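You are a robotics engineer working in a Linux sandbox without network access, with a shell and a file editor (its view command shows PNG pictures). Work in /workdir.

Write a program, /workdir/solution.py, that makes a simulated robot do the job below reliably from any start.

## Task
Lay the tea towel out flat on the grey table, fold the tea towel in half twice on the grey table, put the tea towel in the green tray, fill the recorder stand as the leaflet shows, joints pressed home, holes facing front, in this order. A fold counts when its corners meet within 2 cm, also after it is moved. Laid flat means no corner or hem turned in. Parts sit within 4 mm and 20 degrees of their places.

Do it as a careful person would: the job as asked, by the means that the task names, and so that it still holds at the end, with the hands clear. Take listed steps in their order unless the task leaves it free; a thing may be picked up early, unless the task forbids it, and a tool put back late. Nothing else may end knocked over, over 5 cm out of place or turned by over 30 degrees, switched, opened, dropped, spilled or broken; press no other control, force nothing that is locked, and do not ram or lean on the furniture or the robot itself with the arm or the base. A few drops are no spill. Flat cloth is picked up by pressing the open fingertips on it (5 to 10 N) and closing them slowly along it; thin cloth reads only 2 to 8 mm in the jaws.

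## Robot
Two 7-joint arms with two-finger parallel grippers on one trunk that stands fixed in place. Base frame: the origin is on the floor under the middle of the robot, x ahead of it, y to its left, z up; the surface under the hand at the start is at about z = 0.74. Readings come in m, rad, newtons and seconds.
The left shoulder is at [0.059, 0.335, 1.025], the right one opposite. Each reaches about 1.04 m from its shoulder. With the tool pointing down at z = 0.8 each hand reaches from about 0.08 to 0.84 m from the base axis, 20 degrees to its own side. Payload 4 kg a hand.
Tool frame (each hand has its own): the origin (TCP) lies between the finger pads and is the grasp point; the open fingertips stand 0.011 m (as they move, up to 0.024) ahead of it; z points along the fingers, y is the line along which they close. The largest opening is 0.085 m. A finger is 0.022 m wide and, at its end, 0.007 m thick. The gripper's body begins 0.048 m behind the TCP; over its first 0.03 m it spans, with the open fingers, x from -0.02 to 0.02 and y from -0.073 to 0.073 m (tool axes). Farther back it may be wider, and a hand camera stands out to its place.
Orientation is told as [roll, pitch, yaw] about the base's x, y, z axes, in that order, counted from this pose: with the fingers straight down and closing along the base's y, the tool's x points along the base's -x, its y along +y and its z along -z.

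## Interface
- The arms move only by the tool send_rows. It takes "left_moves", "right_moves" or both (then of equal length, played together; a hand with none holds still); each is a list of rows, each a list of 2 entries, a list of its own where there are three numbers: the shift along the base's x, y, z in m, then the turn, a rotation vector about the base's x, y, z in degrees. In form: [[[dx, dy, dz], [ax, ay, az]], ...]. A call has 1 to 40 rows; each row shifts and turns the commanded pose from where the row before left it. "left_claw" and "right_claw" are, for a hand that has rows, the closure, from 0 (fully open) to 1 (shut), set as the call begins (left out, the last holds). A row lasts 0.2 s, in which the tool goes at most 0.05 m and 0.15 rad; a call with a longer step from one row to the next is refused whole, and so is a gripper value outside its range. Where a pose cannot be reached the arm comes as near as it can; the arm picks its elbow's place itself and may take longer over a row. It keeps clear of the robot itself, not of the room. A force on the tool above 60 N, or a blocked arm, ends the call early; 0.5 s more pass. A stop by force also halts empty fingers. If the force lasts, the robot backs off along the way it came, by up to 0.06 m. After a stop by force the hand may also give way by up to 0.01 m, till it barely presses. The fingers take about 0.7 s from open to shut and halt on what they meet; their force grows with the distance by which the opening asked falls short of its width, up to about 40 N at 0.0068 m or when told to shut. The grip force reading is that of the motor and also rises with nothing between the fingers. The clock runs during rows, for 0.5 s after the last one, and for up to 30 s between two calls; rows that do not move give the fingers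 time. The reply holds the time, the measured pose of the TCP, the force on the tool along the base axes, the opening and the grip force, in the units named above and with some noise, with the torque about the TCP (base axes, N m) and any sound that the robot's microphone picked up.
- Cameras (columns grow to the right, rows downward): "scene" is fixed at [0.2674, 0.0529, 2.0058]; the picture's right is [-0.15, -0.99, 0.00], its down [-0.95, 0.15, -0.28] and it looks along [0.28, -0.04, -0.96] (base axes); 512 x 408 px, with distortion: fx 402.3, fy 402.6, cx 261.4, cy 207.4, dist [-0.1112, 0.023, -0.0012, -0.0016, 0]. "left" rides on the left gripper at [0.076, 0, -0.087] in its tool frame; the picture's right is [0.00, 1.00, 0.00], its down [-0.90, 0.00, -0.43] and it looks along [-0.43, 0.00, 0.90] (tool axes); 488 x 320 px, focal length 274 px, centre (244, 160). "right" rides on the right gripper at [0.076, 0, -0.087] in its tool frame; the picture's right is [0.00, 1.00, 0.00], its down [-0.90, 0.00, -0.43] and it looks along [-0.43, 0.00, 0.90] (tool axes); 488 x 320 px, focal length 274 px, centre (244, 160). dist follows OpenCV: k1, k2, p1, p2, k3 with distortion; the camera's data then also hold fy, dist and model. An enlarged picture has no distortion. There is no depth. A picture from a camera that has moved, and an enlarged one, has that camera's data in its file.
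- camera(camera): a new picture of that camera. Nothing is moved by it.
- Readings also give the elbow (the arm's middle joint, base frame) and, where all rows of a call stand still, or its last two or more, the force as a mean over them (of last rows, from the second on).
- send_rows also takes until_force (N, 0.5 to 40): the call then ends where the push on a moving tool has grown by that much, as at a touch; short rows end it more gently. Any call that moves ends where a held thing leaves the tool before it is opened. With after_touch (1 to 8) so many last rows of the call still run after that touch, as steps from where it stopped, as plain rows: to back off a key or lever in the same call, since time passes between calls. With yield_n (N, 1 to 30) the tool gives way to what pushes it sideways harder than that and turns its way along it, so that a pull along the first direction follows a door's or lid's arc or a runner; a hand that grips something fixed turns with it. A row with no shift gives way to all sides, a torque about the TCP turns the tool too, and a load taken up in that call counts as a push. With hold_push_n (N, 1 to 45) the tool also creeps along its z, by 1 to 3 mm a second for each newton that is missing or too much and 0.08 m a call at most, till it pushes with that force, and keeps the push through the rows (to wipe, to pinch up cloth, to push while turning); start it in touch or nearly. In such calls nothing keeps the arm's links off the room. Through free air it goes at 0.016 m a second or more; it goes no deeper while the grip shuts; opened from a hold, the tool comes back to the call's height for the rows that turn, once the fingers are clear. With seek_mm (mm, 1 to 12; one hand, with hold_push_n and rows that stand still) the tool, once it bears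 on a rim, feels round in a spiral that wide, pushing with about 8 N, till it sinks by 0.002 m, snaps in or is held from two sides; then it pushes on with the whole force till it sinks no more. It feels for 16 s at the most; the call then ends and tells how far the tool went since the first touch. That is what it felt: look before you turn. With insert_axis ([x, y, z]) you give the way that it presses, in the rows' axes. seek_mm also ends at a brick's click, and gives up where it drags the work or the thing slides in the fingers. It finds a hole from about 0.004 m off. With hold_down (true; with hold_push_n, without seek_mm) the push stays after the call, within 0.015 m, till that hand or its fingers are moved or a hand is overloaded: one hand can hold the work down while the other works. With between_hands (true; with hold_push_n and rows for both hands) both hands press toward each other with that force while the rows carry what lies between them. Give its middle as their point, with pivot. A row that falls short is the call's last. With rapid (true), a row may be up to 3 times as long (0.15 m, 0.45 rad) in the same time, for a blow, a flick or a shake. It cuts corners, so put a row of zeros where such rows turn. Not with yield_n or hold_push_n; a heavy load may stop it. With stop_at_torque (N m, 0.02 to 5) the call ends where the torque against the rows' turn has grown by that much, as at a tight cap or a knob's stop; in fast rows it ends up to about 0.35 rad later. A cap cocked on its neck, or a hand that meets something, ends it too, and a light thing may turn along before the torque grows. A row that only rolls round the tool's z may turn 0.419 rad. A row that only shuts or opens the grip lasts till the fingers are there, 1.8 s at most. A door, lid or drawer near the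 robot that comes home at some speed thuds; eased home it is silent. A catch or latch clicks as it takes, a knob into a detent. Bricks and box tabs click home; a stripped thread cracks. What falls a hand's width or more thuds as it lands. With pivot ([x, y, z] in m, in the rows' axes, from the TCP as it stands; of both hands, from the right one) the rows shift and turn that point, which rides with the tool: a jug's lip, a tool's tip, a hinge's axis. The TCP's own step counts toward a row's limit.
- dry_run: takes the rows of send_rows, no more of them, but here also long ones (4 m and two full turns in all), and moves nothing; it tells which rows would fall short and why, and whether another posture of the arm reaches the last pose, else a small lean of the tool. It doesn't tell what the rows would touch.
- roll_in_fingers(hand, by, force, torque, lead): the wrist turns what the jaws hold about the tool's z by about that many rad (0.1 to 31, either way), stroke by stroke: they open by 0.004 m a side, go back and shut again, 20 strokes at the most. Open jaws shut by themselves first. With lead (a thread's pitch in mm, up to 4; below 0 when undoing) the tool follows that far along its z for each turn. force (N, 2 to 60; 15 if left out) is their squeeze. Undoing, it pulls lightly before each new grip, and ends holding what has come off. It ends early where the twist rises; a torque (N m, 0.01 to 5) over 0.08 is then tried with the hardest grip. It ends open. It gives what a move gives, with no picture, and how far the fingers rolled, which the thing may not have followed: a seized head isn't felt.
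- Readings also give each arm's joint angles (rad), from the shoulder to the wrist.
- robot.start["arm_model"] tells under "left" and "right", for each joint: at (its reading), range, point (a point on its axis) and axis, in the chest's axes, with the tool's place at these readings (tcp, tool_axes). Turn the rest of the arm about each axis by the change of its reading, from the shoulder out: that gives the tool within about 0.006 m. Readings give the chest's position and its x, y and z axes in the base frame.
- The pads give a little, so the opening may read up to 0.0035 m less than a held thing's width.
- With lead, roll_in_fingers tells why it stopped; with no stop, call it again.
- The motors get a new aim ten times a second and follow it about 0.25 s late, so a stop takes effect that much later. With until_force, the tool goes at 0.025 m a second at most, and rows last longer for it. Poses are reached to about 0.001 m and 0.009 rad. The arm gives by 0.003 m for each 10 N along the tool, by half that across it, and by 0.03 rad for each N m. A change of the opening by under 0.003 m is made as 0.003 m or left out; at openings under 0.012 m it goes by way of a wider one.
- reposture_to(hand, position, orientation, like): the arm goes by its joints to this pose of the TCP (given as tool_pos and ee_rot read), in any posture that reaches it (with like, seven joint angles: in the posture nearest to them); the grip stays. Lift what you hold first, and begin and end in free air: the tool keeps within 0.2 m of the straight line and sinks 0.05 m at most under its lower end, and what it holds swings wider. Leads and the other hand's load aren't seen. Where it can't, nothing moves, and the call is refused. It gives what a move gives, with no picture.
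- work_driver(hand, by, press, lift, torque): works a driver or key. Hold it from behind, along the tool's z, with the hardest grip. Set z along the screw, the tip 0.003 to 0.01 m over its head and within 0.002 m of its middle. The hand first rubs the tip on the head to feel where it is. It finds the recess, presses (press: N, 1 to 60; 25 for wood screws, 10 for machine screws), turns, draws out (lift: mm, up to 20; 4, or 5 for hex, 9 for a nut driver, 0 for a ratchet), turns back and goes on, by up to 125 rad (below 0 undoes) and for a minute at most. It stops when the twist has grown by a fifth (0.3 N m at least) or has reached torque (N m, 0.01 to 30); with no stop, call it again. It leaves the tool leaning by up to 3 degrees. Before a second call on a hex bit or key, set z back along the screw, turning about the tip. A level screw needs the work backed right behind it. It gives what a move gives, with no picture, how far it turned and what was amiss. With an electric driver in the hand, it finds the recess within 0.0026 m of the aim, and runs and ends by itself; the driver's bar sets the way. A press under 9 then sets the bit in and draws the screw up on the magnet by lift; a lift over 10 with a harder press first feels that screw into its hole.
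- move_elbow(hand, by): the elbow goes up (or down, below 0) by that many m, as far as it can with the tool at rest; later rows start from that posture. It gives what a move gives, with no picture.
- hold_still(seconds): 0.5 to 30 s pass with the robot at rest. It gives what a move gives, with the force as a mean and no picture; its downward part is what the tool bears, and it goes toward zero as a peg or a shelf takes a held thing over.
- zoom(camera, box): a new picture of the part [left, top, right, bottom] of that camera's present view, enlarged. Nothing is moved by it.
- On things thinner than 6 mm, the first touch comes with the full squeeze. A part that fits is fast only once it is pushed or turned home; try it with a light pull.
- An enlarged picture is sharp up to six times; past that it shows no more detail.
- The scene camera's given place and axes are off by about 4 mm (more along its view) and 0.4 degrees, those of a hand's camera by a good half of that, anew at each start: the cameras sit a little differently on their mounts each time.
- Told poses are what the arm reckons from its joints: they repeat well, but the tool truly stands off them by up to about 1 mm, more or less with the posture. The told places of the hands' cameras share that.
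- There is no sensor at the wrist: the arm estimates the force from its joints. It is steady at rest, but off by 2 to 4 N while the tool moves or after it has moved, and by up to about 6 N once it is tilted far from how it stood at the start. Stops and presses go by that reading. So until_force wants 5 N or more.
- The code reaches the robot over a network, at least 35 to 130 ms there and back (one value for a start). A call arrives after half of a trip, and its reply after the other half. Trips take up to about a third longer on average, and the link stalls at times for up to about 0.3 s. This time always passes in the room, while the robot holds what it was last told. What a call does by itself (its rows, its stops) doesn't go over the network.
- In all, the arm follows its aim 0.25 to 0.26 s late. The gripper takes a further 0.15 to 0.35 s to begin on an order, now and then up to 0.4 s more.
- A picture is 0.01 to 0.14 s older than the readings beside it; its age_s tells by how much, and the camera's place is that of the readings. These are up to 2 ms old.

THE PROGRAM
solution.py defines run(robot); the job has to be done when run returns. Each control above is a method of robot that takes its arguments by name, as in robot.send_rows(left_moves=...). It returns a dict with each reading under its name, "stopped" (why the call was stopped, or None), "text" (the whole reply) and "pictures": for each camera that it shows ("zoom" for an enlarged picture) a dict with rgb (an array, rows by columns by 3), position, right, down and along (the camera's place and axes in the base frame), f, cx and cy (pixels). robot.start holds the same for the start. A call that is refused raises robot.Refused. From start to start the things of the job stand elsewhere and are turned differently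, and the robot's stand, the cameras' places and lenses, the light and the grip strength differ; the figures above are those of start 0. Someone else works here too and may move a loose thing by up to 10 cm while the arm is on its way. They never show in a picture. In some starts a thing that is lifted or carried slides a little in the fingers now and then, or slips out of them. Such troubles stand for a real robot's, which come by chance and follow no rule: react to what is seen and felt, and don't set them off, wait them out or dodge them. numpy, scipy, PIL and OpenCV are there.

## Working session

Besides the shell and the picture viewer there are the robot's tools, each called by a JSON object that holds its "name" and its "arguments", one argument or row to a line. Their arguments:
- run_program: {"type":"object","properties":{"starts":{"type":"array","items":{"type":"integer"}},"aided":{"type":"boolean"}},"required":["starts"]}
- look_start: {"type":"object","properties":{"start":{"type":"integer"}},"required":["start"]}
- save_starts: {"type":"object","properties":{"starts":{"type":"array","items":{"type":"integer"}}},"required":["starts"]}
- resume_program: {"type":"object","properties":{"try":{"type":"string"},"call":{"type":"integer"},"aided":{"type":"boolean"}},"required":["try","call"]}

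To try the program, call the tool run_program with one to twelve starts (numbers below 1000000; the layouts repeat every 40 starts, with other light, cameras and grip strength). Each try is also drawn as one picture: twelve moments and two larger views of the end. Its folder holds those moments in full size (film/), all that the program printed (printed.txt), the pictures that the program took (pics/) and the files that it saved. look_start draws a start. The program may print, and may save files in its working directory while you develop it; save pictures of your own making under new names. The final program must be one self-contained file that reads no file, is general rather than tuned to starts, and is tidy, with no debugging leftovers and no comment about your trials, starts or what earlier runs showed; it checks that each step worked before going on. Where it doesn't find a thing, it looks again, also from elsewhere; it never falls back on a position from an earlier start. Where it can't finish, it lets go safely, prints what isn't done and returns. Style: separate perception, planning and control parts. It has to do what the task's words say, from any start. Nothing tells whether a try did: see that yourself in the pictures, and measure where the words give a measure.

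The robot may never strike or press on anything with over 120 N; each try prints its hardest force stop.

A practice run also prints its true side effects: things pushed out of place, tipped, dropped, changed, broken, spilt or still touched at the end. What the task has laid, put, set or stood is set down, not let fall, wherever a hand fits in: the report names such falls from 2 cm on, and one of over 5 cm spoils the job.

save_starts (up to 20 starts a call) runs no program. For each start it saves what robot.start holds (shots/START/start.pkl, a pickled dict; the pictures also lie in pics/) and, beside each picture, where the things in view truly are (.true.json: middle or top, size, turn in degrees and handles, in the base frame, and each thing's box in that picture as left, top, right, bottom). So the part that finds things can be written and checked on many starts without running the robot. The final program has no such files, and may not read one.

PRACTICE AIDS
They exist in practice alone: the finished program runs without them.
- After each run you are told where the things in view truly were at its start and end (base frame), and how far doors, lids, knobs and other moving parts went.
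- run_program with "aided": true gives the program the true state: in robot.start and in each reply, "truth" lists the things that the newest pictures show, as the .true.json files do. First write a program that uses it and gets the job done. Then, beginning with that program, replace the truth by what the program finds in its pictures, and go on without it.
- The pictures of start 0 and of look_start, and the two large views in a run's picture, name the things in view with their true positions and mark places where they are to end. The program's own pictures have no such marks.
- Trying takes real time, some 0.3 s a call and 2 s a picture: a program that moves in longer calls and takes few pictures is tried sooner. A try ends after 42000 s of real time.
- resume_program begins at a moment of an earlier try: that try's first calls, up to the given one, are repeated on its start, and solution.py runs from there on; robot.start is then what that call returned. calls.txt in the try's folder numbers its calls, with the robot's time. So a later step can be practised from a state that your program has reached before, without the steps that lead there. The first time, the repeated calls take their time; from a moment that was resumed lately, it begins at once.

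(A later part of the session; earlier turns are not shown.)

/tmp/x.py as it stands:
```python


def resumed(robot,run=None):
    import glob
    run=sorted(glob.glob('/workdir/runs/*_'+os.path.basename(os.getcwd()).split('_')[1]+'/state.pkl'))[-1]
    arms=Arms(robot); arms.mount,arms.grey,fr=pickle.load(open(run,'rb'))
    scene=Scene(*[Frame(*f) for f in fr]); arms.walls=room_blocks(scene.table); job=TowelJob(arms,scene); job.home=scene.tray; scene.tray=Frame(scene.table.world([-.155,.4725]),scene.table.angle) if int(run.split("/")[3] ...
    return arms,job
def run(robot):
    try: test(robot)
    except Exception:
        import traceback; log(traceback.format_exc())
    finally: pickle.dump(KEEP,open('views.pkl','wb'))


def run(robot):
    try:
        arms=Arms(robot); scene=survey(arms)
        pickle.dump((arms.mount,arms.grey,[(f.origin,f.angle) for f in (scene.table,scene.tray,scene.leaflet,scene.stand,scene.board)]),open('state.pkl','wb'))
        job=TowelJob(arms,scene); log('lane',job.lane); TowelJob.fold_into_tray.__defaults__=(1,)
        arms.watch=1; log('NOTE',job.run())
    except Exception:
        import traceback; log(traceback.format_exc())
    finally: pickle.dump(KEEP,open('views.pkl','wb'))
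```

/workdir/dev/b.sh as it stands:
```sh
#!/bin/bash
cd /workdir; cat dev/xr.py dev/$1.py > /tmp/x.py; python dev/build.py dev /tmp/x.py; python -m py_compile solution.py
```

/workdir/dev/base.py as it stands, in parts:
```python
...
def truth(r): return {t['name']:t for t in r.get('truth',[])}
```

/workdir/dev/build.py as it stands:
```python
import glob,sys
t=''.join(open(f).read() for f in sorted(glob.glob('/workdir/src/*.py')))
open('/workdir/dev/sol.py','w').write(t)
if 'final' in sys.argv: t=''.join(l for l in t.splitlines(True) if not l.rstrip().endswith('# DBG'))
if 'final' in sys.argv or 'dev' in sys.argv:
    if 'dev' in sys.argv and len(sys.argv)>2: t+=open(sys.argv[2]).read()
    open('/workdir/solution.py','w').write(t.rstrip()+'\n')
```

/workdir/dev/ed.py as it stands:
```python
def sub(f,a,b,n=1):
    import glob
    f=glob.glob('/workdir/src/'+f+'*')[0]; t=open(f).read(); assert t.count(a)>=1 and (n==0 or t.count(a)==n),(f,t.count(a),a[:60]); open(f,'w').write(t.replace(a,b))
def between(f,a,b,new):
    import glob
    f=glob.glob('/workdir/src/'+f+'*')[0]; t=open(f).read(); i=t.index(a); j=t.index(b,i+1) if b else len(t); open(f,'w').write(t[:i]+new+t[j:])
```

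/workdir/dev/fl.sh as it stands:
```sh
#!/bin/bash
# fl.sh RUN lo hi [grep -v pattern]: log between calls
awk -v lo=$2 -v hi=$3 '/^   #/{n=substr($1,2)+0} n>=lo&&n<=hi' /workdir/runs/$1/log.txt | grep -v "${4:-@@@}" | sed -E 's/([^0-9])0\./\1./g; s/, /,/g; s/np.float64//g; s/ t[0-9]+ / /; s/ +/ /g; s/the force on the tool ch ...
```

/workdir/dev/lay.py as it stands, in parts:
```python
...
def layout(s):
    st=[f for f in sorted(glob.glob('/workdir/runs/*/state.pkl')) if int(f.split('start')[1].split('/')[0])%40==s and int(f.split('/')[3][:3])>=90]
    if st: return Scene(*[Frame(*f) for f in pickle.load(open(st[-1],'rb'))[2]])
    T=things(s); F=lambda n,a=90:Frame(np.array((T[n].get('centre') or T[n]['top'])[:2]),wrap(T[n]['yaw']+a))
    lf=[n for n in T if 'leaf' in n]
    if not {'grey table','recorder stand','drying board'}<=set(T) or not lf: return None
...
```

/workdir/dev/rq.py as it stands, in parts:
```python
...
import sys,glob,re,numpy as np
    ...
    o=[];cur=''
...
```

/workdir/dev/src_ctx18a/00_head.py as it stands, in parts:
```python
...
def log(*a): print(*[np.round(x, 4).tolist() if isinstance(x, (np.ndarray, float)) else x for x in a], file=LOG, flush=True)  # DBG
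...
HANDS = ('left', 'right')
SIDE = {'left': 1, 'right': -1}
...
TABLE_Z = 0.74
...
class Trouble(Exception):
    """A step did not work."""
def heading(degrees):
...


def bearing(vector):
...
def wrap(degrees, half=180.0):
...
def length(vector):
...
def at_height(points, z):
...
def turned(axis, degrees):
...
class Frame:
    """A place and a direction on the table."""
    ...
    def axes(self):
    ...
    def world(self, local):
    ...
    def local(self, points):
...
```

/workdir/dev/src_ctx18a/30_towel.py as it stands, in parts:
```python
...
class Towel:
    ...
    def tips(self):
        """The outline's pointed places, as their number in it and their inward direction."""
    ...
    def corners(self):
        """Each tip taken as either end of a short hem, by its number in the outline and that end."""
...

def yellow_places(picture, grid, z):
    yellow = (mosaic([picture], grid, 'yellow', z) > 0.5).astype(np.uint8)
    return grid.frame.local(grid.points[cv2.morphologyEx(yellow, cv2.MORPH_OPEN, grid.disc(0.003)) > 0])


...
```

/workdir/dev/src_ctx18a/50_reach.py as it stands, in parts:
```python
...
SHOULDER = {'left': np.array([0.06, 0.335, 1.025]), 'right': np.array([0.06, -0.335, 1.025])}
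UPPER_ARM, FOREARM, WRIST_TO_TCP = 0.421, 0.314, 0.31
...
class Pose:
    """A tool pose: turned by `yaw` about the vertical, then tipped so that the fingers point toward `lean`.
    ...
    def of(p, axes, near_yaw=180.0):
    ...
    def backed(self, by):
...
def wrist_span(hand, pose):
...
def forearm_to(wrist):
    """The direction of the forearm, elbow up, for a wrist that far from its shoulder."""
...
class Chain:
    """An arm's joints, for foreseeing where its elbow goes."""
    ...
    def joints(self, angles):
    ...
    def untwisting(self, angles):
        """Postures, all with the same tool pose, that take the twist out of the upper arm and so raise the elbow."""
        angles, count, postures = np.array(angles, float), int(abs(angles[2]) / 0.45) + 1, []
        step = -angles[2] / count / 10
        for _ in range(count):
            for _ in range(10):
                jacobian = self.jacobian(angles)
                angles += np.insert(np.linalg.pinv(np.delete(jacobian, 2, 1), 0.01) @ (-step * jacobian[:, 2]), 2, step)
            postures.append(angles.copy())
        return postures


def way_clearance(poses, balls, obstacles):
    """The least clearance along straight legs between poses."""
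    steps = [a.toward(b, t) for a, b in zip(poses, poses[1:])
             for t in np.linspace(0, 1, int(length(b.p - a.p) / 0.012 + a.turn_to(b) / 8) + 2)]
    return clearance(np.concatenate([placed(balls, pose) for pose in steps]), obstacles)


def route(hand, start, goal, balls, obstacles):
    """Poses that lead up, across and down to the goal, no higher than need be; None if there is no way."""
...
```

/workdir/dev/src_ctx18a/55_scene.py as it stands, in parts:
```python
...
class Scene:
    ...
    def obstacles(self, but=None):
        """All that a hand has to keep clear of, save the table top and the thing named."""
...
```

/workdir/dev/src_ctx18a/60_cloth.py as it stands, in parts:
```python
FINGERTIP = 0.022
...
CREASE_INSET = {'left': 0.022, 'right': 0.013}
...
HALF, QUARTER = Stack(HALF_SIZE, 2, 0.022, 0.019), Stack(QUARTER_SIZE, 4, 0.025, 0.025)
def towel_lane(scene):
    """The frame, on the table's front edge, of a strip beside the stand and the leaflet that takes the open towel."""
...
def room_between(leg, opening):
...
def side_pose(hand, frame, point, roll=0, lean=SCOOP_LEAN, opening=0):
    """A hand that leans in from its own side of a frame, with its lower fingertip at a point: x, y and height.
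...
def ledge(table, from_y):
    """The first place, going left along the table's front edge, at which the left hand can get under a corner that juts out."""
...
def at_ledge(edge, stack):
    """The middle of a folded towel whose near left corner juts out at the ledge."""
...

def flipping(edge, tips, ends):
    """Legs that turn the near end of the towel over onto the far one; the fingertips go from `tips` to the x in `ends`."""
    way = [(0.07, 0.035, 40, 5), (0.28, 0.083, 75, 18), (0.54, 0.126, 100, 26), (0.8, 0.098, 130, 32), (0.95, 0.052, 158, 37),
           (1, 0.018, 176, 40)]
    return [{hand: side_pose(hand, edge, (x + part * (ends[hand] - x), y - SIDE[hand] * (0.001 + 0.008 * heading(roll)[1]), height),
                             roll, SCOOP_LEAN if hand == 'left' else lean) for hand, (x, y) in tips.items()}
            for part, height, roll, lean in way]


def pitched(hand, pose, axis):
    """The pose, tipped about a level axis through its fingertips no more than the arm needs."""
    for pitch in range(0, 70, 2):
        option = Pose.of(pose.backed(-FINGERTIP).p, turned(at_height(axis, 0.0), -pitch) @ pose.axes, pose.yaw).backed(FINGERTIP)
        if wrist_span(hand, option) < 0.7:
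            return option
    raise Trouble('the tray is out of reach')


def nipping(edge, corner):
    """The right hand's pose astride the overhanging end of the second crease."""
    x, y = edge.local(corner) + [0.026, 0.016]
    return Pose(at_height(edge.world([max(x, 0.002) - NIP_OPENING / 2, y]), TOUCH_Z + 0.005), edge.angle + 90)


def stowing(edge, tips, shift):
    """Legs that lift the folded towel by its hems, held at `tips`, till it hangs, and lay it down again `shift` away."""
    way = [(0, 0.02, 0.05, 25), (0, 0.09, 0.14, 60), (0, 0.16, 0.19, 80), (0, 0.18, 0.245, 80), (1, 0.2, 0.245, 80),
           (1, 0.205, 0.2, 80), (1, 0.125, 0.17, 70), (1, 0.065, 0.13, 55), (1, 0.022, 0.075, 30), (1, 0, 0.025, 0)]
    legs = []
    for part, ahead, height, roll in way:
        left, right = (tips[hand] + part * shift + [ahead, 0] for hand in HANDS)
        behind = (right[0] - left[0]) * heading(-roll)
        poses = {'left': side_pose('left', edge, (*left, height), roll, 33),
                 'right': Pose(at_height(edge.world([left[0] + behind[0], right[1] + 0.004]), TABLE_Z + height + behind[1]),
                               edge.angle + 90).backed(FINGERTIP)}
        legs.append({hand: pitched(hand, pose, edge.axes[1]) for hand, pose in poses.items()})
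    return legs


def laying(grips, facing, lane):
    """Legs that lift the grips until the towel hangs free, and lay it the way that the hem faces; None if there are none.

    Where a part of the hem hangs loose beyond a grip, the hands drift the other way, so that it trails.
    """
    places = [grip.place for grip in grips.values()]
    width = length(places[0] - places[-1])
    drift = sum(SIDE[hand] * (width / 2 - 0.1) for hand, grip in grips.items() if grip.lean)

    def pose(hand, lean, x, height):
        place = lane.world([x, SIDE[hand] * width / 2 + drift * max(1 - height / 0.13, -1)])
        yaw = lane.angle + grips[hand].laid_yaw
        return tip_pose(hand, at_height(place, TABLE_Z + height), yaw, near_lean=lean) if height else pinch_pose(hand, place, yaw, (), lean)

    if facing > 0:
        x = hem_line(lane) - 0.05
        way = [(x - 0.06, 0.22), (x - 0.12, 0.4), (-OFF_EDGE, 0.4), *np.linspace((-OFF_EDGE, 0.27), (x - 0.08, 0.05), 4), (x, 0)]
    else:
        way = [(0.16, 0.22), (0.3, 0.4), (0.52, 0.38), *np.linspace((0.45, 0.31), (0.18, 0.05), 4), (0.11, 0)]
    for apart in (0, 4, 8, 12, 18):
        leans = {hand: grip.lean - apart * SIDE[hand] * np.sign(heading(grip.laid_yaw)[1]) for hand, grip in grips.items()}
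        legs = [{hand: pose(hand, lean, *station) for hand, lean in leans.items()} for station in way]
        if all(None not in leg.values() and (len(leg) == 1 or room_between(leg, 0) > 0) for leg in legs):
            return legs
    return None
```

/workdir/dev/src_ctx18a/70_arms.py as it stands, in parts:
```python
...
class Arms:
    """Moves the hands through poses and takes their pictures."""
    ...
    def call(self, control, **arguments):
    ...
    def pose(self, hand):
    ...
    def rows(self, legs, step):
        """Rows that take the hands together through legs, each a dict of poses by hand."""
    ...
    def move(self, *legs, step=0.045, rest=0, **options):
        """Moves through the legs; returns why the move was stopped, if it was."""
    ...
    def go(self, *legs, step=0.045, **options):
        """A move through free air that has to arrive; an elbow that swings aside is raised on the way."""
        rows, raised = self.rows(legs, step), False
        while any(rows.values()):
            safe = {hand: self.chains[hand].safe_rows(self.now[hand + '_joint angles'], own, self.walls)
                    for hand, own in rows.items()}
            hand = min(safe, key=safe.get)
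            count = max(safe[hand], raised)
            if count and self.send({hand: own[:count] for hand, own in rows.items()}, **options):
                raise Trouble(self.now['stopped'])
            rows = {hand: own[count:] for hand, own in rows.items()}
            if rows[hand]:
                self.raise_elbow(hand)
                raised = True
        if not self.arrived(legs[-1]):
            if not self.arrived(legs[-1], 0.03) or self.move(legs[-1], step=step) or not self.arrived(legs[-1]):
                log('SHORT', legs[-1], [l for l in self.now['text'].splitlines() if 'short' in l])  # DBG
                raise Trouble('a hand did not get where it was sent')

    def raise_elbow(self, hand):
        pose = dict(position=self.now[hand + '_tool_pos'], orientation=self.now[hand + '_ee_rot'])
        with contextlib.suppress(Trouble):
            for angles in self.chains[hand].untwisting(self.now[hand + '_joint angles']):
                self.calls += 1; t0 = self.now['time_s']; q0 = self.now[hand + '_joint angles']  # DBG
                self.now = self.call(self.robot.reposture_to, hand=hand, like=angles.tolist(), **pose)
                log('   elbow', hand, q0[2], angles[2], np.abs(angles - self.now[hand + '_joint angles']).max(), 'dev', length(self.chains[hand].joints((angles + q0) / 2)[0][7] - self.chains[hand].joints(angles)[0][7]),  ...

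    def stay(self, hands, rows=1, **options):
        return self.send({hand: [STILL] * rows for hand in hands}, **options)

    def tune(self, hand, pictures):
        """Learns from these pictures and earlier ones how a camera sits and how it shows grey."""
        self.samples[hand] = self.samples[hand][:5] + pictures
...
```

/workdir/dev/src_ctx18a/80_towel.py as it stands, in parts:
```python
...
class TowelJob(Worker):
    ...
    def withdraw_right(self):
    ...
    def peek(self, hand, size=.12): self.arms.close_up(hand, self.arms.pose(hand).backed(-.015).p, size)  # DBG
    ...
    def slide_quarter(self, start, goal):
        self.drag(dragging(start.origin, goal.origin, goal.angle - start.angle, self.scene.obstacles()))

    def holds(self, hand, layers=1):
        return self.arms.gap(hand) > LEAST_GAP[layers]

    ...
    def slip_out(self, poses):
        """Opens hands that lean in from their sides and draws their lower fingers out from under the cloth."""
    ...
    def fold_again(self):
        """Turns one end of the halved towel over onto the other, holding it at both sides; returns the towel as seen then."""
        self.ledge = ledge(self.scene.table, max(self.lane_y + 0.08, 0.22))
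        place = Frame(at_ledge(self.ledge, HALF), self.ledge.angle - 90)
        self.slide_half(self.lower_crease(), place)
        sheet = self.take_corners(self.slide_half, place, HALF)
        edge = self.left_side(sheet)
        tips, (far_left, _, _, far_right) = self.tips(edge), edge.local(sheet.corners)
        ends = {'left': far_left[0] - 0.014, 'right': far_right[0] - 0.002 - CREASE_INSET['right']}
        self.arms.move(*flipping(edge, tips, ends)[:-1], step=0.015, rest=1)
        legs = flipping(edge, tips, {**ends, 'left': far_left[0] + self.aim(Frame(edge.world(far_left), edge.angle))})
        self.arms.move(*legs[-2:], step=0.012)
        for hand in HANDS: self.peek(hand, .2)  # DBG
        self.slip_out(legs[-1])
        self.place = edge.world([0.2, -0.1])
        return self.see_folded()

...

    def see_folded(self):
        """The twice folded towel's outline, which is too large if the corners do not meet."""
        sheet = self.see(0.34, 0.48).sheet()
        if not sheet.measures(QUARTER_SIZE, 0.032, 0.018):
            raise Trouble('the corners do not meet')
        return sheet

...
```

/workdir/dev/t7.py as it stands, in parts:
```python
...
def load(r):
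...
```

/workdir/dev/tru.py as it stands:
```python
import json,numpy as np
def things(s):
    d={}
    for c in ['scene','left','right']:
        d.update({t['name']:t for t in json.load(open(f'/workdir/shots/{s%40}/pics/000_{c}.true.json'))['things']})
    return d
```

```bash
cd /workdir && python - <<'E'
import sys; sys.path.insert(0,'dev')
from ed import *
between('60','def flipping(','def nipping(','''def flipping(edge, tips, ends):
    """Legs that turn the near end of the towel over onto the far one; the fingertips go from `tips` to the x in `ends`."""
    way = [(0.07, 0.035, 40, 52, 5), (0.28, 0.083, 75, 62, 18), (0.54, 0.122, 100, 65, 26), (0.78, 0.096, 130, 60, 32),
           (0.91, 0.052, 158, 50, 37), (0.96, 0.02, 176, 45, 40), (1, 0.018, 178, 45, 40)]
    legs = []
    for part, height, roll, *leans in way:
        outward = 0.004 * part - 0.001 - 0.008 * heading(roll)[1]
        legs.append({hand: side_pose(hand, edge, (x + part * (ends[hand] - x), y + SIDE[hand] * outward, height), roll, lean)
                     for (hand, (x, y)), lean in zip(tips.items(), leans)})
    return legs


def pitched(hand, pose):
    """The pose, tipped about the edge of its fingertips no more than the arm needs."""
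    for pitch in sorted(range(-70, 71, 2), key=abs):
        option = Pose.of(pose.backed(-FINGERTIP).p, pose.axes @ turned([1, 0, 0], pitch), pose.yaw).backed(FINGERTIP)
        wrist = option.backed(WRIST_TO_TCP).p - SHOULDER[hand]
        if length(wrist) < 0.7 and forearm_to(wrist) @ option.axes[:, 2] > -0.2:
            return option
    raise Trouble('the tray is out of reach')


''')
between('60','def stowing(','def laying(','''def stowing(edge, tips, shift):
    """Legs that lift the folded towel by its hems, held at `tips`, till it hangs, and lay it down again `shift` away.

    The left hand lies nearly level while the towel hangs, or it would twist the corners.
    """
    way = [(0, 0.02, 0.05, 25, 54), (0, 0.09, 0.14, 60, 72), (0, 0.16, 0.19, 80, 78), (0, 0.18, 0.245, 85, 80),
           (1, 0.205, 0.245, 85, 80), (1, 0.21, 0.2, 85, 80), (1, 0.125, 0.17, 70, 77), (1, 0.065, 0.13, 55, 72),
           (1, 0.022, 0.075, 30, 56), (1, -0.004, 0.025, 0, 33)]
    legs = []
    for part, ahead, height, roll, lean in way:
        left, right = (tips[hand] + part * shift + [ahead, 0] for hand in HANDS)
        behind = (right[0] - left[0]) * heading(-roll)
        poses = {'left': side_pose('left', edge, (*left, height), roll, lean),
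                 'right': Pose(at_height(edge.world([left[0] + behind[0], right[1]]), TABLE_Z + height + behind[1]),
                               edge.angle + 90).backed(FINGERTIP)}
        legs.append({hand: pitched(hand, pose) for hand, pose in poses.items()})
    return legs


''')
between('80',"        ends = {'left': far_left[0] - 0.014","    def see_folded(",'''        legs = flipping(edge, tips, {'left': far_left[0] - 0.018, 'right': far_right[0] - 0.005 - CREASE_INSET['right']})
        log('NOTE aim 0 0 true', (1000 * (edge.local(np.array(self.arms.truth['tea towel']['own_corners'])) - far_left)).round().tolist() if self.arms.truth else '')  # DBG
        self.arms.move(*legs, step=0.015, rest=1)
        for hand in HANDS: self.peek(hand, .2)  # DBG
        self.slip_out(legs[-1])
        self.place = edge.world([0.2, -0.1])
        return self.see_folded()

''')
between('30','\n\n\ndef yellow_places(','','')
sub('80','''self.scene.obstacles()))

    def holds(''','''self.scene.obstacles()))
        self.withdraw_right()

    def holds(''')
sub('70','''            if rows[hand]:
                self.raise_elbow(hand)
                raised = True
''','''            if rows[hand]:
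                least = 1 if self.raise_elbow(hand) else 8
''')
sub('70','rows, raised = self.rows(legs, step), False','rows, least = self.rows(legs, step), 0')
sub('70','max(safe[hand], raised)','max(safe[hand], least)')
E
tail -c 300 src/30_towel.py; grep -n "elbow right" runs/097_start56/log.txt | head -8; W=230 dev/fl.sh 097_start56 0 14 | head -24
```

```text
], axis=1)
        straight = np.cumsum(np.linalg.norm(np.diff(points, axis=0), axis=1)) < chords + 0.008
        i = min(np.argmax(chords > np.clip(chords[straight].max() - 0.05, 0.16, 0.22)) + 1, len(points) - 2)
        return Corner(points[i], bearing(points[i + 1] - points[i - 4]) - 90 * turn)
2:   elbow right 1.388 1.041 0.1805 dev 0.0093 2.5
3:   elbow right 1.187 0.694 0.5579 dev 0.0211 0.7
4:   elbow right 1.192 0.347 0.9448 dev 0.0511 0.8
5:   elbow right 1.192 0.0 2.1446 dev 0.1619 0.7
6:   elbow right 1.192 0.7947 0.4479 dev 0.0118 0.8
7:   elbow right 1.192 0.3973 0.8901 dev 0.0449 0.8
8:   elbow right 1.192 0.0 2.1805 dev 0.1647 0.7
10:   elbow right 1.189 0.7927 0.443 dev 0.0117 0.7
 elbow left -.363 .0 .052 dev .0032 1.6
 elbow right 1.388 1.041 .1805 dev .0093 2.5
 elbow right 1.187 .694 .5579 dev .0211 .7
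 elbow right 1.192 .347 .9448 dev .0511 .8
 elbow right 1.192 .0 2.1446 dev .1619 .7
 elbow right 1.192 .7947 .4479 dev .0118 .8
 elbow right 1.192 .3973 .8901 dev .0449 .8
 elbow right 1.192 .0 2.1805 dev .1647 .7
 #9 l<[.4558,.0606,1.0236] y-0 l0@180> F[.8,-.3,-1.7] g.0852 e[.21,.24,1.41] r<[.4107,-.3552,1.0922] y360 l0@-45> F[-1.2,-.2,.0] g.0852 e[.2,-.58,1.33] 
 elbow right 1.189 .7927 .443 dev .0117 .7
 elbow right 1.19 .3963 .8875 dev .0443 .8
 elbow right 1.19 .0 2.1726 dev .1633 .7
 #13 l<[.456,.06,1.0613] y-0 l0@180> F[-.9,.8,-.9] g.0852 e[.21,.25,1.41] r<[.4105,-.3553,1.096] y360 l0@-64> F[.3,-1.4,.1] g.0852 e[.2,-.58,1.33] 
 elbow right 1.187 .7913 .4425 dev .0117 .7
 elbow right 1.187 .3957 .8889 dev .0444 .8
 elbow right 1.187 .0 2.2012 dev .1648 .7
```

```bash
cd /workdir && grep -E "^   #|elbow" runs/097_start56/log.txt | head -400 | awk 'NR%16==5 || NR%16==6' | sed -E 's/l<[^>]*> F[^e]*e\[[^]]*\]//; s/([^0-9])0\./\1./g; s/ F\[[^]]*\]//' | cut -c1-130 | head -50; python - <<'E'
import pickle,os
print(os.listdir('runs/097_start56'))
E
head -c 1500 runs/097_start56/calls.txt
```

```text
   elbow right 1.192 .0 2.1446 dev .1619 .7
   elbow right 1.192 .7947 .4479 dev .0118 .8
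   #21 t18  r<[.4267, -.3449, 1.0999] y353 l0@121> g.0852 e[.21, -.56, 1.34]  
   elbow right 1.271 .8473 .4337 dev .0115 .7
   elbow right 1.408 .714 .694 dev .0205 .7
   elbow right 1.408 .357 1.039 dev .044 .8
   elbow right 1.461 .0 1.8356 dev .0855 .7
   #54 t45  r<[.5373, -.2678, 1.0977] y302 l4@114> g.0852 e[.33, -.49, 1.31]  
   #69 t59  r<[.584, -.2347, 1.0972] y280 l6@111> g.0852 e[.38, -.45, 1.27]  
   elbow right 1.456 1.092 .362 dev .0032 .9
   elbow right 1.499 1.1243 .2107 dev .0035 1.2
   elbow right 1.335 .7495 .5855 dev .0077 .8
   elbow right 1.333 .7565 .6035 dev .0074 .9
   elbow right 1.36 .3782 1.1013 dev .0233 .8
   elbow right 1.368 .3823 1.0987 dev .0238 .8
   elbow right 1.405 .0 1.8966 dev .0674 .8
   elbow right 1.421 .0 1.9216 dev .0688 .8
   #136 t116  r<[.5814, -.2385, 1.1022] y179 l3@112> g.0852 e[.37, -.44, 1.29]  
   #151 t129  r<[.5799, -.2395, 1.1023] y156 l2@120> g.0852 e[.36, -.44, 1.29]  
   elbow right 1.564 1.173 .197 dev .0038 1.2
   elbow left .819 .4095 .0047 dev .0039 1.9
   elbow left .405 -.0 .01 dev .0044 1.7
   elbow right 1.459 -.0 2.027 dev .0763 .9
   #184 t161  r<[.5775, -.2419, 1.1045] y102 l1@109> g.0852 e[.36, -.44, 1.3]  
   #199 t175  r<[.5766, -.2438, 1.1047] y79 l1@94> g.0852 e[.36, -.44, 1.3]  
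   #200 t176  r<[.5768, -.2338, 1.1061] y80 l1@-93> g.0852 e[.36, -.43, 1.31]  
   #217 t190  r<[.591, -.2432, 1.1104] y99 l5@-11> g.0852 e[.36, -.44, 1.3]  
   elbow right 1.538 1.1535 .4055 dev .0041 .9
   elbow right 1.461 1.0958 .3962 dev .0041 .8
   elbow right 1.492 .7305 .7915 dev .0156 .9
   elbow right 1.421 .6965 .7824 dev .0179 .8
   elbow right 1.47 .3482 1.1416 dev .0499 1.2
   #265 t235  r<[.6364, -.2725, 1.1256] y162 l21@-2> g.0852 e[.36, -.49, 1.27]  
   elbow right 1.243 .8287 .4739 dev .0077 .9
   #283 t250  r<[.6115, -.2803, 1.1291] y180 l26@-2> g.0852 e[.33, -.52, 1.28]  
   elbow right 1.178 .7853 .4789 dev .009 .9
   #299 t268  r<[.4577, -.2797, 1.1276] y181 l27@-2> g.0852 e[.24, -.57, 1.32]  
   elbow right .897 .4485 .6253 dev .0207 1.4
   elbow right .998 -.0 2.1463 dev .1685 .9
   #318 t294 r<[.419, -.3472, 1.1273] y180 l7@6> g.0404 e[.17, -.57, 1.36]  
   #334 t318   
   #335 t321   
   elbow right 1.171 -.0 1.6802 dev .1254 .7
   #354 t347 r<[.4673, -.2946, 1.0991] y187 l5@31> g.0 e[.26, -.55, 1.32]  
   elbow right 1.349 .4393 .9397 dev .0329 .8
   elbow right 1.379 -.0 1.9547 dev .1158 .9
   elbow right 1.293 -.0 1.694 dev .0925 1.0
   #386 t377 r<[.6352, -.0383, 1.0977] y213 l20@29> g.0 e[.39, -.34, 1.29]  
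   #403 t426  r<[.6532, .0334, .7655] y218 l0@-142> g.052 e[.4, -.12, 1.17]  
   #404 t427  r<[.654, .0339, .762] y219 l0@84> g.0524 e[.4, -.13, 1.17] 8.0  
['state.pkl', 'log.txt', 'film', 'calls.txt', 'views.pkl', 'solution.py', 'printed.txt', 'pics', 'film.png']
1 1.6 s reposture_to
2 4.1 s reposture_to
3 4.8 s reposture_to
4 5.6 s reposture_to
5 6.3 s reposture_to
6 7.1 s reposture_to
7 7.9 s reposture_to
8 8.6 s reposture_to
9 9.4 s send_rows
10 10.1 s reposture_to
11 10.9 s reposture_to
12 11.6 s reposture_to
13 12.4 s send_rows
14 13.1 s reposture_to
15 13.9 s reposture_to
16 14.6 s reposture_to
17 15.3 s send_rows
18 16.1 s reposture_to
19 16.9 s reposture_to
20 17.6 s reposture_to
21 18.4 s send_rows
22 19.1 s reposture_to
23 19.9 s reposture_to
24 20.6 s reposture_to
25 21.4 s send_rows
26 22.1 s reposture_to
27 22.9 s reposture_to
28 23.7 s reposture_to
29 24.5 s reposture_to
30 25.3 s send_rows
31 26.1 s reposture_to
32 26.8 s reposture_to
33 27.6 s reposture_to
34 28.3 s reposture_to
35 29.1 s send_rows
36 29.9 s reposture_to
37 30.6 s reposture_to
38 31.4 s reposture_to
39 32.6 s reposture_to
40 33.5 s send_rows
41 34.3 s reposture_to
42 35.0 s reposture_to
43 35.8 s reposture_to
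44 36.5 s send_rows
45 37.6 s reposture_to
46 38.4 s reposture_to
47 39.2 s reposture_to
48 40.0 s reposture_to
49 40.7 s send_rows
50 41.5 s reposture_to
51 42.2 s reposture_to
52 43.0 s reposture_to
53 43.7 s reposture_to
54 44.7 s send_rows
55 45.6 s reposture_to
56 46.4 s reposture_to
57 47.1 s reposture_to
58 47.9 s reposture_to
59 48.7 s send_rows
60 50.2 s reposture_to
61 51.0 s reposture_to
62 51.8 s reposture_to
63 53.2 s reposture_to
64 53.9 s send_rows
65 55.5 s reposture_to
66 56.3 s reposture_to
67 57.1 s reposture_to
68 58.0 s repost
```

```bash
cd /workdir && cat > dev/x20.py <<'E'

def run(robot):
    arms=Arms(robot); h='right'
    print(np.round(arms.now[h+'_joint angles'],2), arms.now[h+'_elbow'])
    pose = dict(position=arms.now[h + '_tool_pos'], orientation=arms.now[h + '_ee_rot'])
    for a in arms.chains[h].untwisting(arms.now[h+'_joint angles'])[:3]:
        r=robot.reposture_to(hand=h,like=a.tolist(),**pose)
        print(a.round(2),np.round(r[h+'_joint angles'],2),r[h+'_elbow'],r['stopped'],[l for l in r['text'].splitlines() if not l.startswith(('left_','right_','chest','time'))][:3])
    for _ in range(2):
        r=robot.move_elbow(hand=h,by=.1)
        print(np.round(r[h+'_joint angles'],2),r[h+'_elbow'],r['stopped'],[l for l in r['text'].splitlines() if not l.startswith(('left_','right_','chest','time'))][:3])
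    raise SystemError
E
dev/b.sh x20
```

```text
(no output)
```

{"name": "run_program", "arguments": {
  "starts": [56],
  "aided": true
}}

```text
start 56: the program crashed; ended at 7 s after 5 calls; force stops 0; side effects: none; picture: runs/098_start56/film.png
truly, at the start (base frame, m): tea towel middle [0.596, 0.024, 0.756], its own corners [[0.516, -0.066, 0.748], [0.569, 0.002, 0.741], [0.757, 0.087, 0.768], [0.518, 0.136, 0.741]], 33% lying open; grey table top [0.617, 0.004, 0.74], turned -85.0 degrees; towel tray top [0.483, 0.375, 0.744], turned -95.0 degrees; recorder stand middle [0.561, -0.207, 0.765], turned -64.0 degrees; cleaning rod middle [0.709, -0.485, 0.855], turned -100.0 degrees; cream foot joint middle [0.528, -0.39, 0.781], turned -100.0 degrees; red foot joint middle [0.453, -0.446, 0.781], turned -100.0 degrees; blue foot joint middle [0.464, -0.379, 0.781], turned -100.0 degrees; cream middle joint middle [0.579, -0.469, 0.835], turned -100.0 degrees; cream head joint middle [0.654, -0.413, 0.811], turned -100.0 degrees; red middle joint middle [0.642, -0.48, 0.835], turned -100.0 degrees; red head joint middle [0.591, -0.402, 0.811], turned -100.0 degrees; blue middle joint middle [0.717, -0.424, 0.835], turned -100.0 degrees; blue head joint middle [0.516, -0.457, 0.811], turned -100.0 degrees; drying board middle [0.585, -0.435, 0.759], turned -100.0 degrees; green tray middle [0.483, 0.375, 0.755], turned -95.0 degrees
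truly, at the end (base frame, m): tea towel middle [0.596, 0.024, 0.756], its own corners [[0.516, -0.066, 0.748], [0.569, 0.002, 0.741], [0.757, 0.087, 0.768], [0.518, 0.136, 0.741]], 33% lying open; grey table top [0.617, 0.004, 0.74], turned -85.0 degrees; towel tray top [0.483, 0.375, 0.744], turned -95.0 degrees; recorder stand middle [0.561, -0.207, 0.765], turned -64.0 degrees; cleaning rod middle [0.709, -0.485, 0.855], turned -100.0 degrees; cream foot joint middle [0.528, -0.39, 0.781], turned -100.0 degrees; red foot joint middle [0.453, -0.446, 0.781], turned -100.0 degrees; blue foot joint middle [0.464, -0.379, 0.781], turned -100.0 degrees; cream middle joint middle [0.579, -0.469, 0.835], turned -100.0 degrees; cream head joint middle [0.654, -0.413, 0.811], turned -100.0 degrees; red middle joint middle [0.642, -0.48, 0.835], turned -100.0 degrees; red head joint middle [0.591, -0.402, 0.811], turned -100.0 degrees; blue middle joint middle [0.717, -0.424, 0.835], turned -100.0 degrees; blue head joint middle [0.516, -0.457, 0.811], turned -100.0 degrees; drying board middle [0.585, -0.435, 0.759], turned -100.0 degrees; green tray middle [0.483, 0.375, 0.755], turned -95.0 degrees
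[ 1.94 -0.56  1.39  1.65  0.55  1.6   2.57] [0.1482, -0.5291, 1.3852]
[ 2.16 -0.94  1.04  1.65  0.85  1.93  2.15] [ 2.06 -0.74  1.2   1.65  0.7   1.77  2.35] [0.199, -0.573, 1.3389] stopped (right hand): the arm was blocked (upper arm on something outside); the commanded pose is now the measured one ['the right upper arm leant on something, up to 52 N', 'hardest press of base, trunk or arm so far: 52 N', 'stops so far: 1']
[ 2.45 -1.22  0.69  1.64  1.01  2.33  1.78] [ 2.05 -0.76  1.21  1.65  0.71  1.76  2.35] [0.1989, -0.5788, 1.3341] None ['hardest press of base, trunk or arm so far: 52 N', 'stops so far: 1']
[ 2.75 -1.39  0.35  1.63  0.98  2.71  1.37] [ 2.05 -0.76  1.21  1.65  0.71  1.76  2.35] [0.1989, -0.5788, 1.3341] None ['hardest press of base, trunk or arm so far: 52 N', 'stops so far: 1']
[ 1.9  -0.28  1.71  1.65  0.27  1.46  2.93] [0.1069, -0.428, 1.431] None ['hardest press of base, trunk or arm so far: 52 N', 'stops so far: 1']
[ 1.94 -0.21  1.84  1.65  0.2   1.44  3.01] [0.102, -0.4022, 1.437] None ['right hand out of reach, approached as far as the arm can: row 1', 'hardest press of base, trunk or arm so far: 52 N', 'stops so far: 1']
Traceback (most recent call last):
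  File "solution.py", line 2875, in run
    raise SystemError
SystemError
```

```bash
cd /workdir && python - <<'E'
import pickle,glob,numpy as np
for f in sorted(glob.glob('shots/*/start.pkl'),key=lambda f:int(f.split('/')[1])):
    s=pickle.load(open(f,'rb'))
    print(f.split('/')[1],*[str(np.round(s[h+'_joint angles'],1)[[0,1,2,6]].tolist()).replace(' ','') for h in ('left','right')],end=' | ' if int(f.split('/')[1])%2==0 else '\n')
E
grep -l "leant" runs/09[4-7]*/log.txt; grep -h "leant" runs/09[5-7]*/log.txt | sed -E 's/.*(the (left|right)[a-z ]*leant.*)/\1/' | sort | uniq -c
```

```text
0 [-0.1,0.5,-0.7,2.5] [-0.6,0.4,-1.1,2.7] | 1 [0.3,0.4,-0.4,2.5] [0.6,0.4,1.1,-2.6]
2 [0.8,0.4,0.1,2.4] [0.5,0.3,1.1,-2.5] | 3 [0.1,0.6,-0.6,2.5] [0.5,0.6,1.1,-2.6]
4 [0.0,0.6,-0.7,2.4] [-0.5,0.6,-1.0,2.6] | 5 [0.7,0.3,-0.0,2.4] [0.1,0.6,0.8,-2.4]
6 [0.2,0.4,-0.5,2.4] [-0.6,0.4,-1.0,2.6] | 7 [0.3,0.4,-0.3,2.5] [0.5,0.6,1.1,-2.5]
8 [0.0,0.6,-0.7,2.4] [0.6,0.5,1.2,-2.6] | 9 [0.0,0.5,-0.6,2.5] [-0.7,0.4,-1.1,2.6]
10 [0.3,0.4,-0.4,2.5] [0.0,0.6,0.7,-2.4] | 11 [-0.1,0.2,-0.6,2.7] [-0.6,0.4,-1.0,2.7]
12 [0.0,0.4,-0.7,2.5] [-0.6,0.6,-1.3,2.5] | 13 [0.9,0.4,0.1,2.4] [0.0,0.6,0.7,-2.4]
14 [0.3,0.6,-0.4,2.5] [0.6,0.5,1.2,-2.6] | 15 [0.2,0.6,-0.5,2.5] [-0.5,0.6,-1.1,2.6]
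16 [0.7,0.3,-0.1,2.4] [0.5,0.6,1.1,-2.4] | 17 [0.3,0.6,-0.4,2.5] [0.6,0.5,1.2,-2.6]
18 [0.7,0.3,-0.1,2.3] [0.4,0.5,1.0,-2.5] | 19 [0.8,0.4,-0.0,2.3] [0.7,0.4,1.4,-2.4]
20 [0.2,0.4,-0.5,2.4] [0.2,0.5,0.9,-2.5] | 21 [0.4,0.7,-0.3,2.5] [0.6,0.6,1.1,-2.6]
22 [-0.1,0.5,-0.7,2.5] [-0.5,0.7,-1.1,2.5] | 23 [0.1,0.4,-0.6,2.4] [-0.3,0.5,-0.8,2.6]
24 [0.1,0.4,-0.6,2.4] [-0.8,0.6,-1.5,2.4] | 25 [0.1,0.3,-0.5,2.6] [-0.2,0.6,-0.8,2.5]
26 [0.4,0.4,-0.2,2.5] [0.5,0.5,1.2,-2.4] | 27 [0.5,0.3,-0.4,2.3] [0.4,0.5,1.1,-2.5]
28 [0.2,0.4,-0.5,2.5] [0.7,0.6,1.2,-2.5] | 29 [-0.1,0.5,-0.7,2.5] [-0.6,0.5,-1.3,2.5]
30 [0.3,0.3,-0.4,2.5] [-0.5,0.5,-1.1,2.6] | 31 [0.5,0.4,-0.4,2.2] [-0.2,0.5,0.5,-2.4]
32 [0.3,0.4,-0.3,2.5] [0.6,0.6,1.2,-2.5] | 33 [-0.3,0.6,-0.9,2.5] [-0.1,0.3,-0.7,2.5]
34 [-0.2,0.5,-0.7,2.6] [-0.7,0.6,-1.4,2.4] | 35 [0.7,0.3,-0.0,2.4] [0.0,0.6,0.8,-2.4]
36 [0.4,0.6,-0.3,2.5] [-0.8,0.5,-1.4,2.6] | 37 [0.2,0.4,-0.5,2.5] [-0.5,0.5,-1.2,2.5]
38 [0.3,0.4,-0.4,2.4] [-0.4,0.6,-1.1,2.5] | 39 [0.1,0.6,-0.6,2.5] [-0.7,0.6,-1.4,2.4]
runs/095_start157/log.txt
runs/096_start41/log.txt
      1 the right forearm leant on something, up to 15 N
      1 the right forearm leant on something, up to 19 N
      1 the right forearm leant on something, up to 40 N
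      1 the right forearm leant on something, up to 42 N
      1 the right forearm leant on something, up to 51 N
      1 the right forearm leant on something, up to 6 N
      1 the right forearm leant on something, up to 68 N
      2 the right forearm leant on something, up to 8 N
      1 the right forearm leant on something, up to 9 N
      1 the right upper arm leant on something, up to 14 N
      1 the right upper arm leant on something, up to 17 N
      1 the right upper arm leant on something, up to 19 N
      1 the right upper arm leant on something, up to 25 N
```

```bash
cd /workdir && python - <<'E'
import sys; sys.path.insert(0,'dev')
from ed import *
sub('50','''        return postures


def way_clearance''','''        return postures

    def raising(self, angles):
        """Postures that raise the elbow; a shoulder that stands the other way round has to swing over for it."""
        postures = self.untwisting(angles)
        if all(self.joints(posture)[0][3, 2] > self.joints(angles)[0][3, 2] - 0.02 for posture in postures):
            return postures
        return self.untwisting(np.r_[wrap(np.array(angles[:3]) * [1, -1, 1] + [np.pi, 0, np.pi], np.pi), angles[3:]])[-1:]


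def way_clearance''')
between('70','    def raise_elbow(','    def stay(','''    def raise_elbow(self, hand):
        """Returns whether the elbow went up."""
        pose = dict(position=self.now[hand + '_tool_pos'], orientation=self.now[hand + '_ee_rot'])
        with contextlib.suppress(Trouble):
            for angles in self.chains[hand].raising(self.now[hand + '_joint angles']):
                self.calls += 1; t0 = self.now['time_s']; q0 = self.now[hand + '_joint angles']  # DBG
                self.now = self.call(self.robot.reposture_to, hand=hand, like=angles.tolist(), **pose)
                log('   elbow', hand, q0[2], angles[2], np.abs(angles - self.now[hand + '_joint angles']).max(), 'dev', length(self.chains[hand].joints((angles + q0) / 2)[0][7] - self.chains[hand].joints(angles)[0][7]), self.now['time_s'] - t0, *[l for l in self.now['text'].splitlines() if 'leant' in l])  # DBG
                if self.now['stopped']:
                    break
        return abs(self.now[hand + '_joint angles'][2]) < 0.5

''')
sub('70','else 8','else 5')
E
python dev/build.py && cd dev && cat > t36.py <<'E'
from lay import *
s=pickle.load(open('/workdir/shots/16/start.pkl','rb'))
C={h:Chain(s['arm_model'][h],s['chest position']) for h in HANDS}
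if __name__=='__main__':
    c=C['right']; q=np.array([1.94,-0.56,1.39,1.65,0.55,1.6,2.57])
    P=c.raising(q); print(np.round(P,2))
    for t in np.linspace(0,1,6): p=c.joints(q+t*(P[-1]-q))[0]; print(p[3].round(3),p[7].round(3))
    for f in glob.glob('/workdir/shots/*/start.pkl'):
        s=pickle.load(open(f,'rb'))
        for h in HANDS:
            c=Chain(s['arm_model'][h],s['chest position']); q=s[h+'_joint angles']
            if len(c.raising(q))!=len(c.untwisting(q)) or abs(c.raising(q)[-1][0])>1.2: print(f,h,q,c.raising(q)[-1].round(2))
E
python t36.py; cat > t35.py <<'E'
"""stow legs in all layouts: spans, wrist bend, pitch"""
from lay import *
for s in range(40):
    sc=layout(s)
    if not sc: continue
    lane=towel_lane(sc); ly=sc.table.local(lane.origin)[1]; edge=ledge(sc.table,ly+.035); place=at_ledge(edge,QUARTER); sc.tray=Frame(place+.26*edge.axes[0],edge.angle)
    legs=stowing(edge,{'left':np.array([-.008,-.025]),'right':np.array([0,-.13])},np.array([.26,0]))
    e2=ledge(sc.table,max(ly+.08,.22)); fl=flipping(e2,{'left':np.array([-.008,-.019]),'right':np.array([-.01,-.17])},{'left':.255,'right':.255})
    bend=lambda L:max(np.degrees(np.arccos(forearm_to(l['left'].backed(.31).p-SHOULDER['left'])@l['left'].axes[:,2])) for l in L)
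    print(s,'sp %.2f'%min(wrist_span(h,p) for l in legs for h,p in l.items()),'btw %d'%(1000*min(room_between(l,0) for l in legs)),'bend %d %d'%(bend(legs),bend(fl)),'@%d'%(bearing(legs[5]['left'].lean)-edge.angle),'r%d'%length(legs[5]['right'].lean),end=' | ' if s%3<2 else '\n')
E
python t35.py
```

```text
[[-0.12  0.04 -0.    1.68 -0.01  1.41  3.25]]
[ 0.148 -0.53   1.385] [ 0.411 -0.357  1.087]
[ 0.061 -0.505  1.408] [ 0.385 -0.372  1.138]
[ 0.01  -0.449  1.425] [ 0.367 -0.369  1.163]
[ 0.002 -0.387  1.438] [ 0.366 -0.361  1.159]
[ 0.03  -0.345  1.444] [ 0.377 -0.359  1.131]
[ 0.075 -0.337  1.445] [ 0.391 -0.367  1.091]
0 sp 0.39 btw 45 bend 98 84 @-63 r47 | 1 sp 0.35 btw 45 bend 92 77 @-71 r47 | 2 sp 0.32 btw 45 bend 97 74 @-77 r33
3 sp 0.32 btw 45 bend 99 76 @-79 r31 | 4 sp 0.32 btw 45 bend 101 78 @-79 r45 | 5 sp 0.37 btw 45 bend 86 74 @-65 r39
6 sp 0.31 btw 45 bend 101 78 @-81 r53 | 7 sp 0.38 btw 45 bend 90 77 @-65 r35 | 8 sp 0.38 btw 45 bend 95 87 @-65 r39
9 sp 0.32 btw 45 bend 101 78 @-79 r35 | 10 sp 0.32 btw 45 bend 96 74 @-75 r45 | 11 sp 0.32 btw 45 bend 99 79 @-79 r43
12 sp 0.32 btw 45 bend 99 76 @-79 r47 | 13 sp 0.32 btw 45 bend 101 77 @-81 r31 | 14 sp 0.32 btw 45 bend 87 74 @-75 r33
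15 sp 0.35 btw 45 bend 100 82 @-73 r33 | 16 sp 0.29 btw 45 bend 101 74 @-85 r47 | 17 sp 0.42 btw 45 bend 92 86 @-57 r39
18 sp 0.32 btw 45 bend 96 73 @-75 r33 | 19 sp 0.32 btw 45 bend 94 73 @-75 r25 | 20 sp 0.31 btw 45 bend 100 76 @-83 r39
21 sp 0.32 btw 45 bend 95 77 @-77 r29 | 22 sp 0.31 btw 45 bend 100 78 @-81 r41 | 23 sp 0.39 btw 45 bend 97 85 @-63 r47
24 sp 0.31 btw 45 bend 101 76 @-81 r49 | 25 sp 0.31 btw 45 bend 100 77 @-79 r55 | 26 sp 0.32 btw 45 bend 96 77 @-75 r33
28 sp 0.32 btw 45 bend 97 76 @-77 r47 | 30 sp 0.43 btw 45 bend 96 89 @-57 r53 | 31 sp 0.31 btw 45 bend 97 75 @-79 r37 | 32 sp 0.40 btw 45 bend 91 80 @-61 r37
34 sp 0.32 btw 45 bend 94 76 @-75 r41 | 35 sp 0.38 btw 45 bend 86 73 @-65 r31
37 sp 0.43 btw 45 bend 100 88 @-57 r61 | 38 sp 0.32 btw 45 bend 97 75 @-77 r49
```

```bash
cd /workdir && python dev/rq.py 097 | cut -c1-250; for s in 89 55 59 54; do echo == $s; grep -nE "^(TROUBLE|PRESS|TWIST|NOTE \[)" runs/097_start$s/log.txt | tail -n +1 | awk -F: '{print $2}' | uniq -c | cut -c1-150 | tail -8; done
```

```text
50 or(0,0,-1) bf(-2,1,1;-1)-7 bf(-2,1,1;-1)-6 rf(-1,-1,0;0)+0 cf(-1,-1,1;1)+0 bm(-1,-1,1;2)-2 rm(-1,0,2;2)-2 cm(-1,0,0;1)-1 bh(-1,0,0;2)-2 rh(-1,-1,0;2)-2 ch(0,0,1;2)-1
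54 or(-2,-1,-4)x5 bf(0,0,1;1)+0 rf(0,1,0;13)-13 rf(0,1,0;13)+1 cf(0,0,1;5)-9 bm(0,0,-1;1)-2 rm(1,0,0;1)-2 cm(-1,0,1;1)+0 cm(-1,0,1;1)+0 bh(0,1,0;0)+0 bh(0,1,0;0)+0 rh(0,1,-2;2)-2 ch(-1,1,2;0)-1
55 or(1,1,1) bf(1,1,1;1)-4 rf(-1,1,2;-1)+1 cf(0,2,2;0)-1 bm(0,1,2;2)-1 rm(-1,2,4;1)-2 cm(-1,2,3;0)+0 bh(-1,1,3;-1)+2 ch(-2,1,3;1)-1
56 or(3,3,0)x14 or(1,-1,-1) bf(0,1,-1;2)-4 rf(-1,0,1;1)+0 cf(0,0,0;0)-2 bm(-1,1,-1;1)-1 rm(-1,2,-1;0)-3 cm(-1,1,2;-1)+1 bh(-1,0,1;0)+0 rh(-1,1,0;1)-2 ch(-1,2,0;1)-3
58 or(0,0,1) bf(0,-1,1;1)+2 bf(0,-1,1;1)+2 rf(-1,-1,1;0)+8 cf(0,1,0;0)+0 bm(-1,1,-2;1)-2 rm(-1,0,-2;1)-1 cm(0,0,0;1)-2 bh(0,-1,0;2)-2 bh(0,-1,0;2)-2 rh(-1,-1,-1;1)-2 ch(-1,-1,0;1)-2
59 or(0,1,-2) bf(0,0,-1;0)+0 rf(0,0,0;0)+0 cf(0,0,0;0)-1 bm(-1,0,-1;0)+0 rm(-1,0,0;0)+0 cm(-1,-1,1;1)-1 rh(-1,-1,-2;1)-1 ch(-1,-1,-1;1)-2 ch(-1,-1,-1;1)-2
61 or(0,0,-2) bf(0,0,-1;1)-5 rf(0,0,0;1)-1 cf(0,-1,0;0)-1 bm(0,-1,-2;2)-2 rm(0,0,0;1)-2 cm(0,0,0;2)-2 bh(1,0,-1;2)-3 rh(1,0,-1;0)+0 ch(1,-1,-1;0)-1
63 or(-1,0,-1) bf(0,0,0;2)-5 rf(0,0,1;0)+1 cf(0,0,0;-5)+5 bm(0,0,1;0)+0 rm(0,0,1;1)-1 cm(0,0,1;0)+0 bh(0,1,0;0)+0 rh(0,0,0;0)x7+0 ch(0,0,1;1)+0
64 or(-1,-1,-1) bf(0,-2,-2;1)-2 rf(0,-1,-2;1)-1 cf(0,0,0;1)-1 bm(-1,-1,0;1)-1 rm(0,0,-1;1)x11+4 cm(0,-1,-1;4)-4 bh(0,-1,-2;2)-2 rh(-1,-1,-1;4)-4 ch(-1,-1,-1;3)-3
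86 or(0,1,-1) bf(0,0,-1;1)-3 rf(-1,0,-1;1)-1 cf(0,0,0;1)-1 bm(0,0,-1;2)-1 rm(1,0,0;2)-4 cm(0,0,1;1)-1 bh(0,-1,-1;3)-4 rh(0,-1,0;1)+0 ch(0,0,0;1)+0
89 or(1,-1,0) bf(1,-1,1;1)-1 rf(0,0,1;-1)-6 cf(1,0,2;1)-1 rm(0,-1,1;2)-3 cm(0,-1,2;3)-5 rh(0,-1,0;0)+0 ch(1,-1,1;-4)+4
92 or(0,0,0) bf(-1,0,-1;2)-5 rf(0,1,1;-1)+1 cf(0,-1,1;1)-1 bm(0,0,0;-2)+2 rm(-1,1,0;1)-1 cm(0,1,1;1)-1 bh(0,0,-1;2)-3 rh(0,1,1;-1)+2 ch(0,0,0;0)+0
== 89
      1 NOTE [] CALLS 288
      1 TROUBLE it is not on its seat
     11 TROUBLE it is not where it was seen
      1 NOTE ['the blue foot is not in the stand (it is not where it was seen)', 'the blue middle is not in the stand (the joint below it is missing)'
== 55
      1 TROUBLE the corners have come apart
      1 TROUBLE the towel does not lie flat
      1 NOTE ['the towel does not lie folded in the tray (the towel does not lie flat)'] CALLS 536
      1 TROUBLE stopped in row 13 (right hand)
     11 TROUBLE it is not where it was seen
      1 NOTE ['the towel does not lie folded in the tray (the towel does not lie flat)', 'the red head is not in the stand (it is not where it was see
== 59
      1 TROUBLE the corners of the towel could not be taken
      1 TROUBLE the towel does not lie flat
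      1 NOTE ['the towel does not lie folded in the tray (the towel does not lie flat)'] CALLS 499
      4 TROUBLE it is not where it was seen
      1 PRESS
      1 NOTE ['the towel does not lie folded in the tray (the towel does not lie flat)', 'the blue head is not in the stand (it is not where it was se
== 54
      1 NOTE [] CALLS 293
      1 TROUBLE it has been moved
      1 TWIST
      1 TROUBLE its holes do not face front
      2 PRESS
      1 TROUBLE it has been moved
      1 NOTE [] CALLS 687
```

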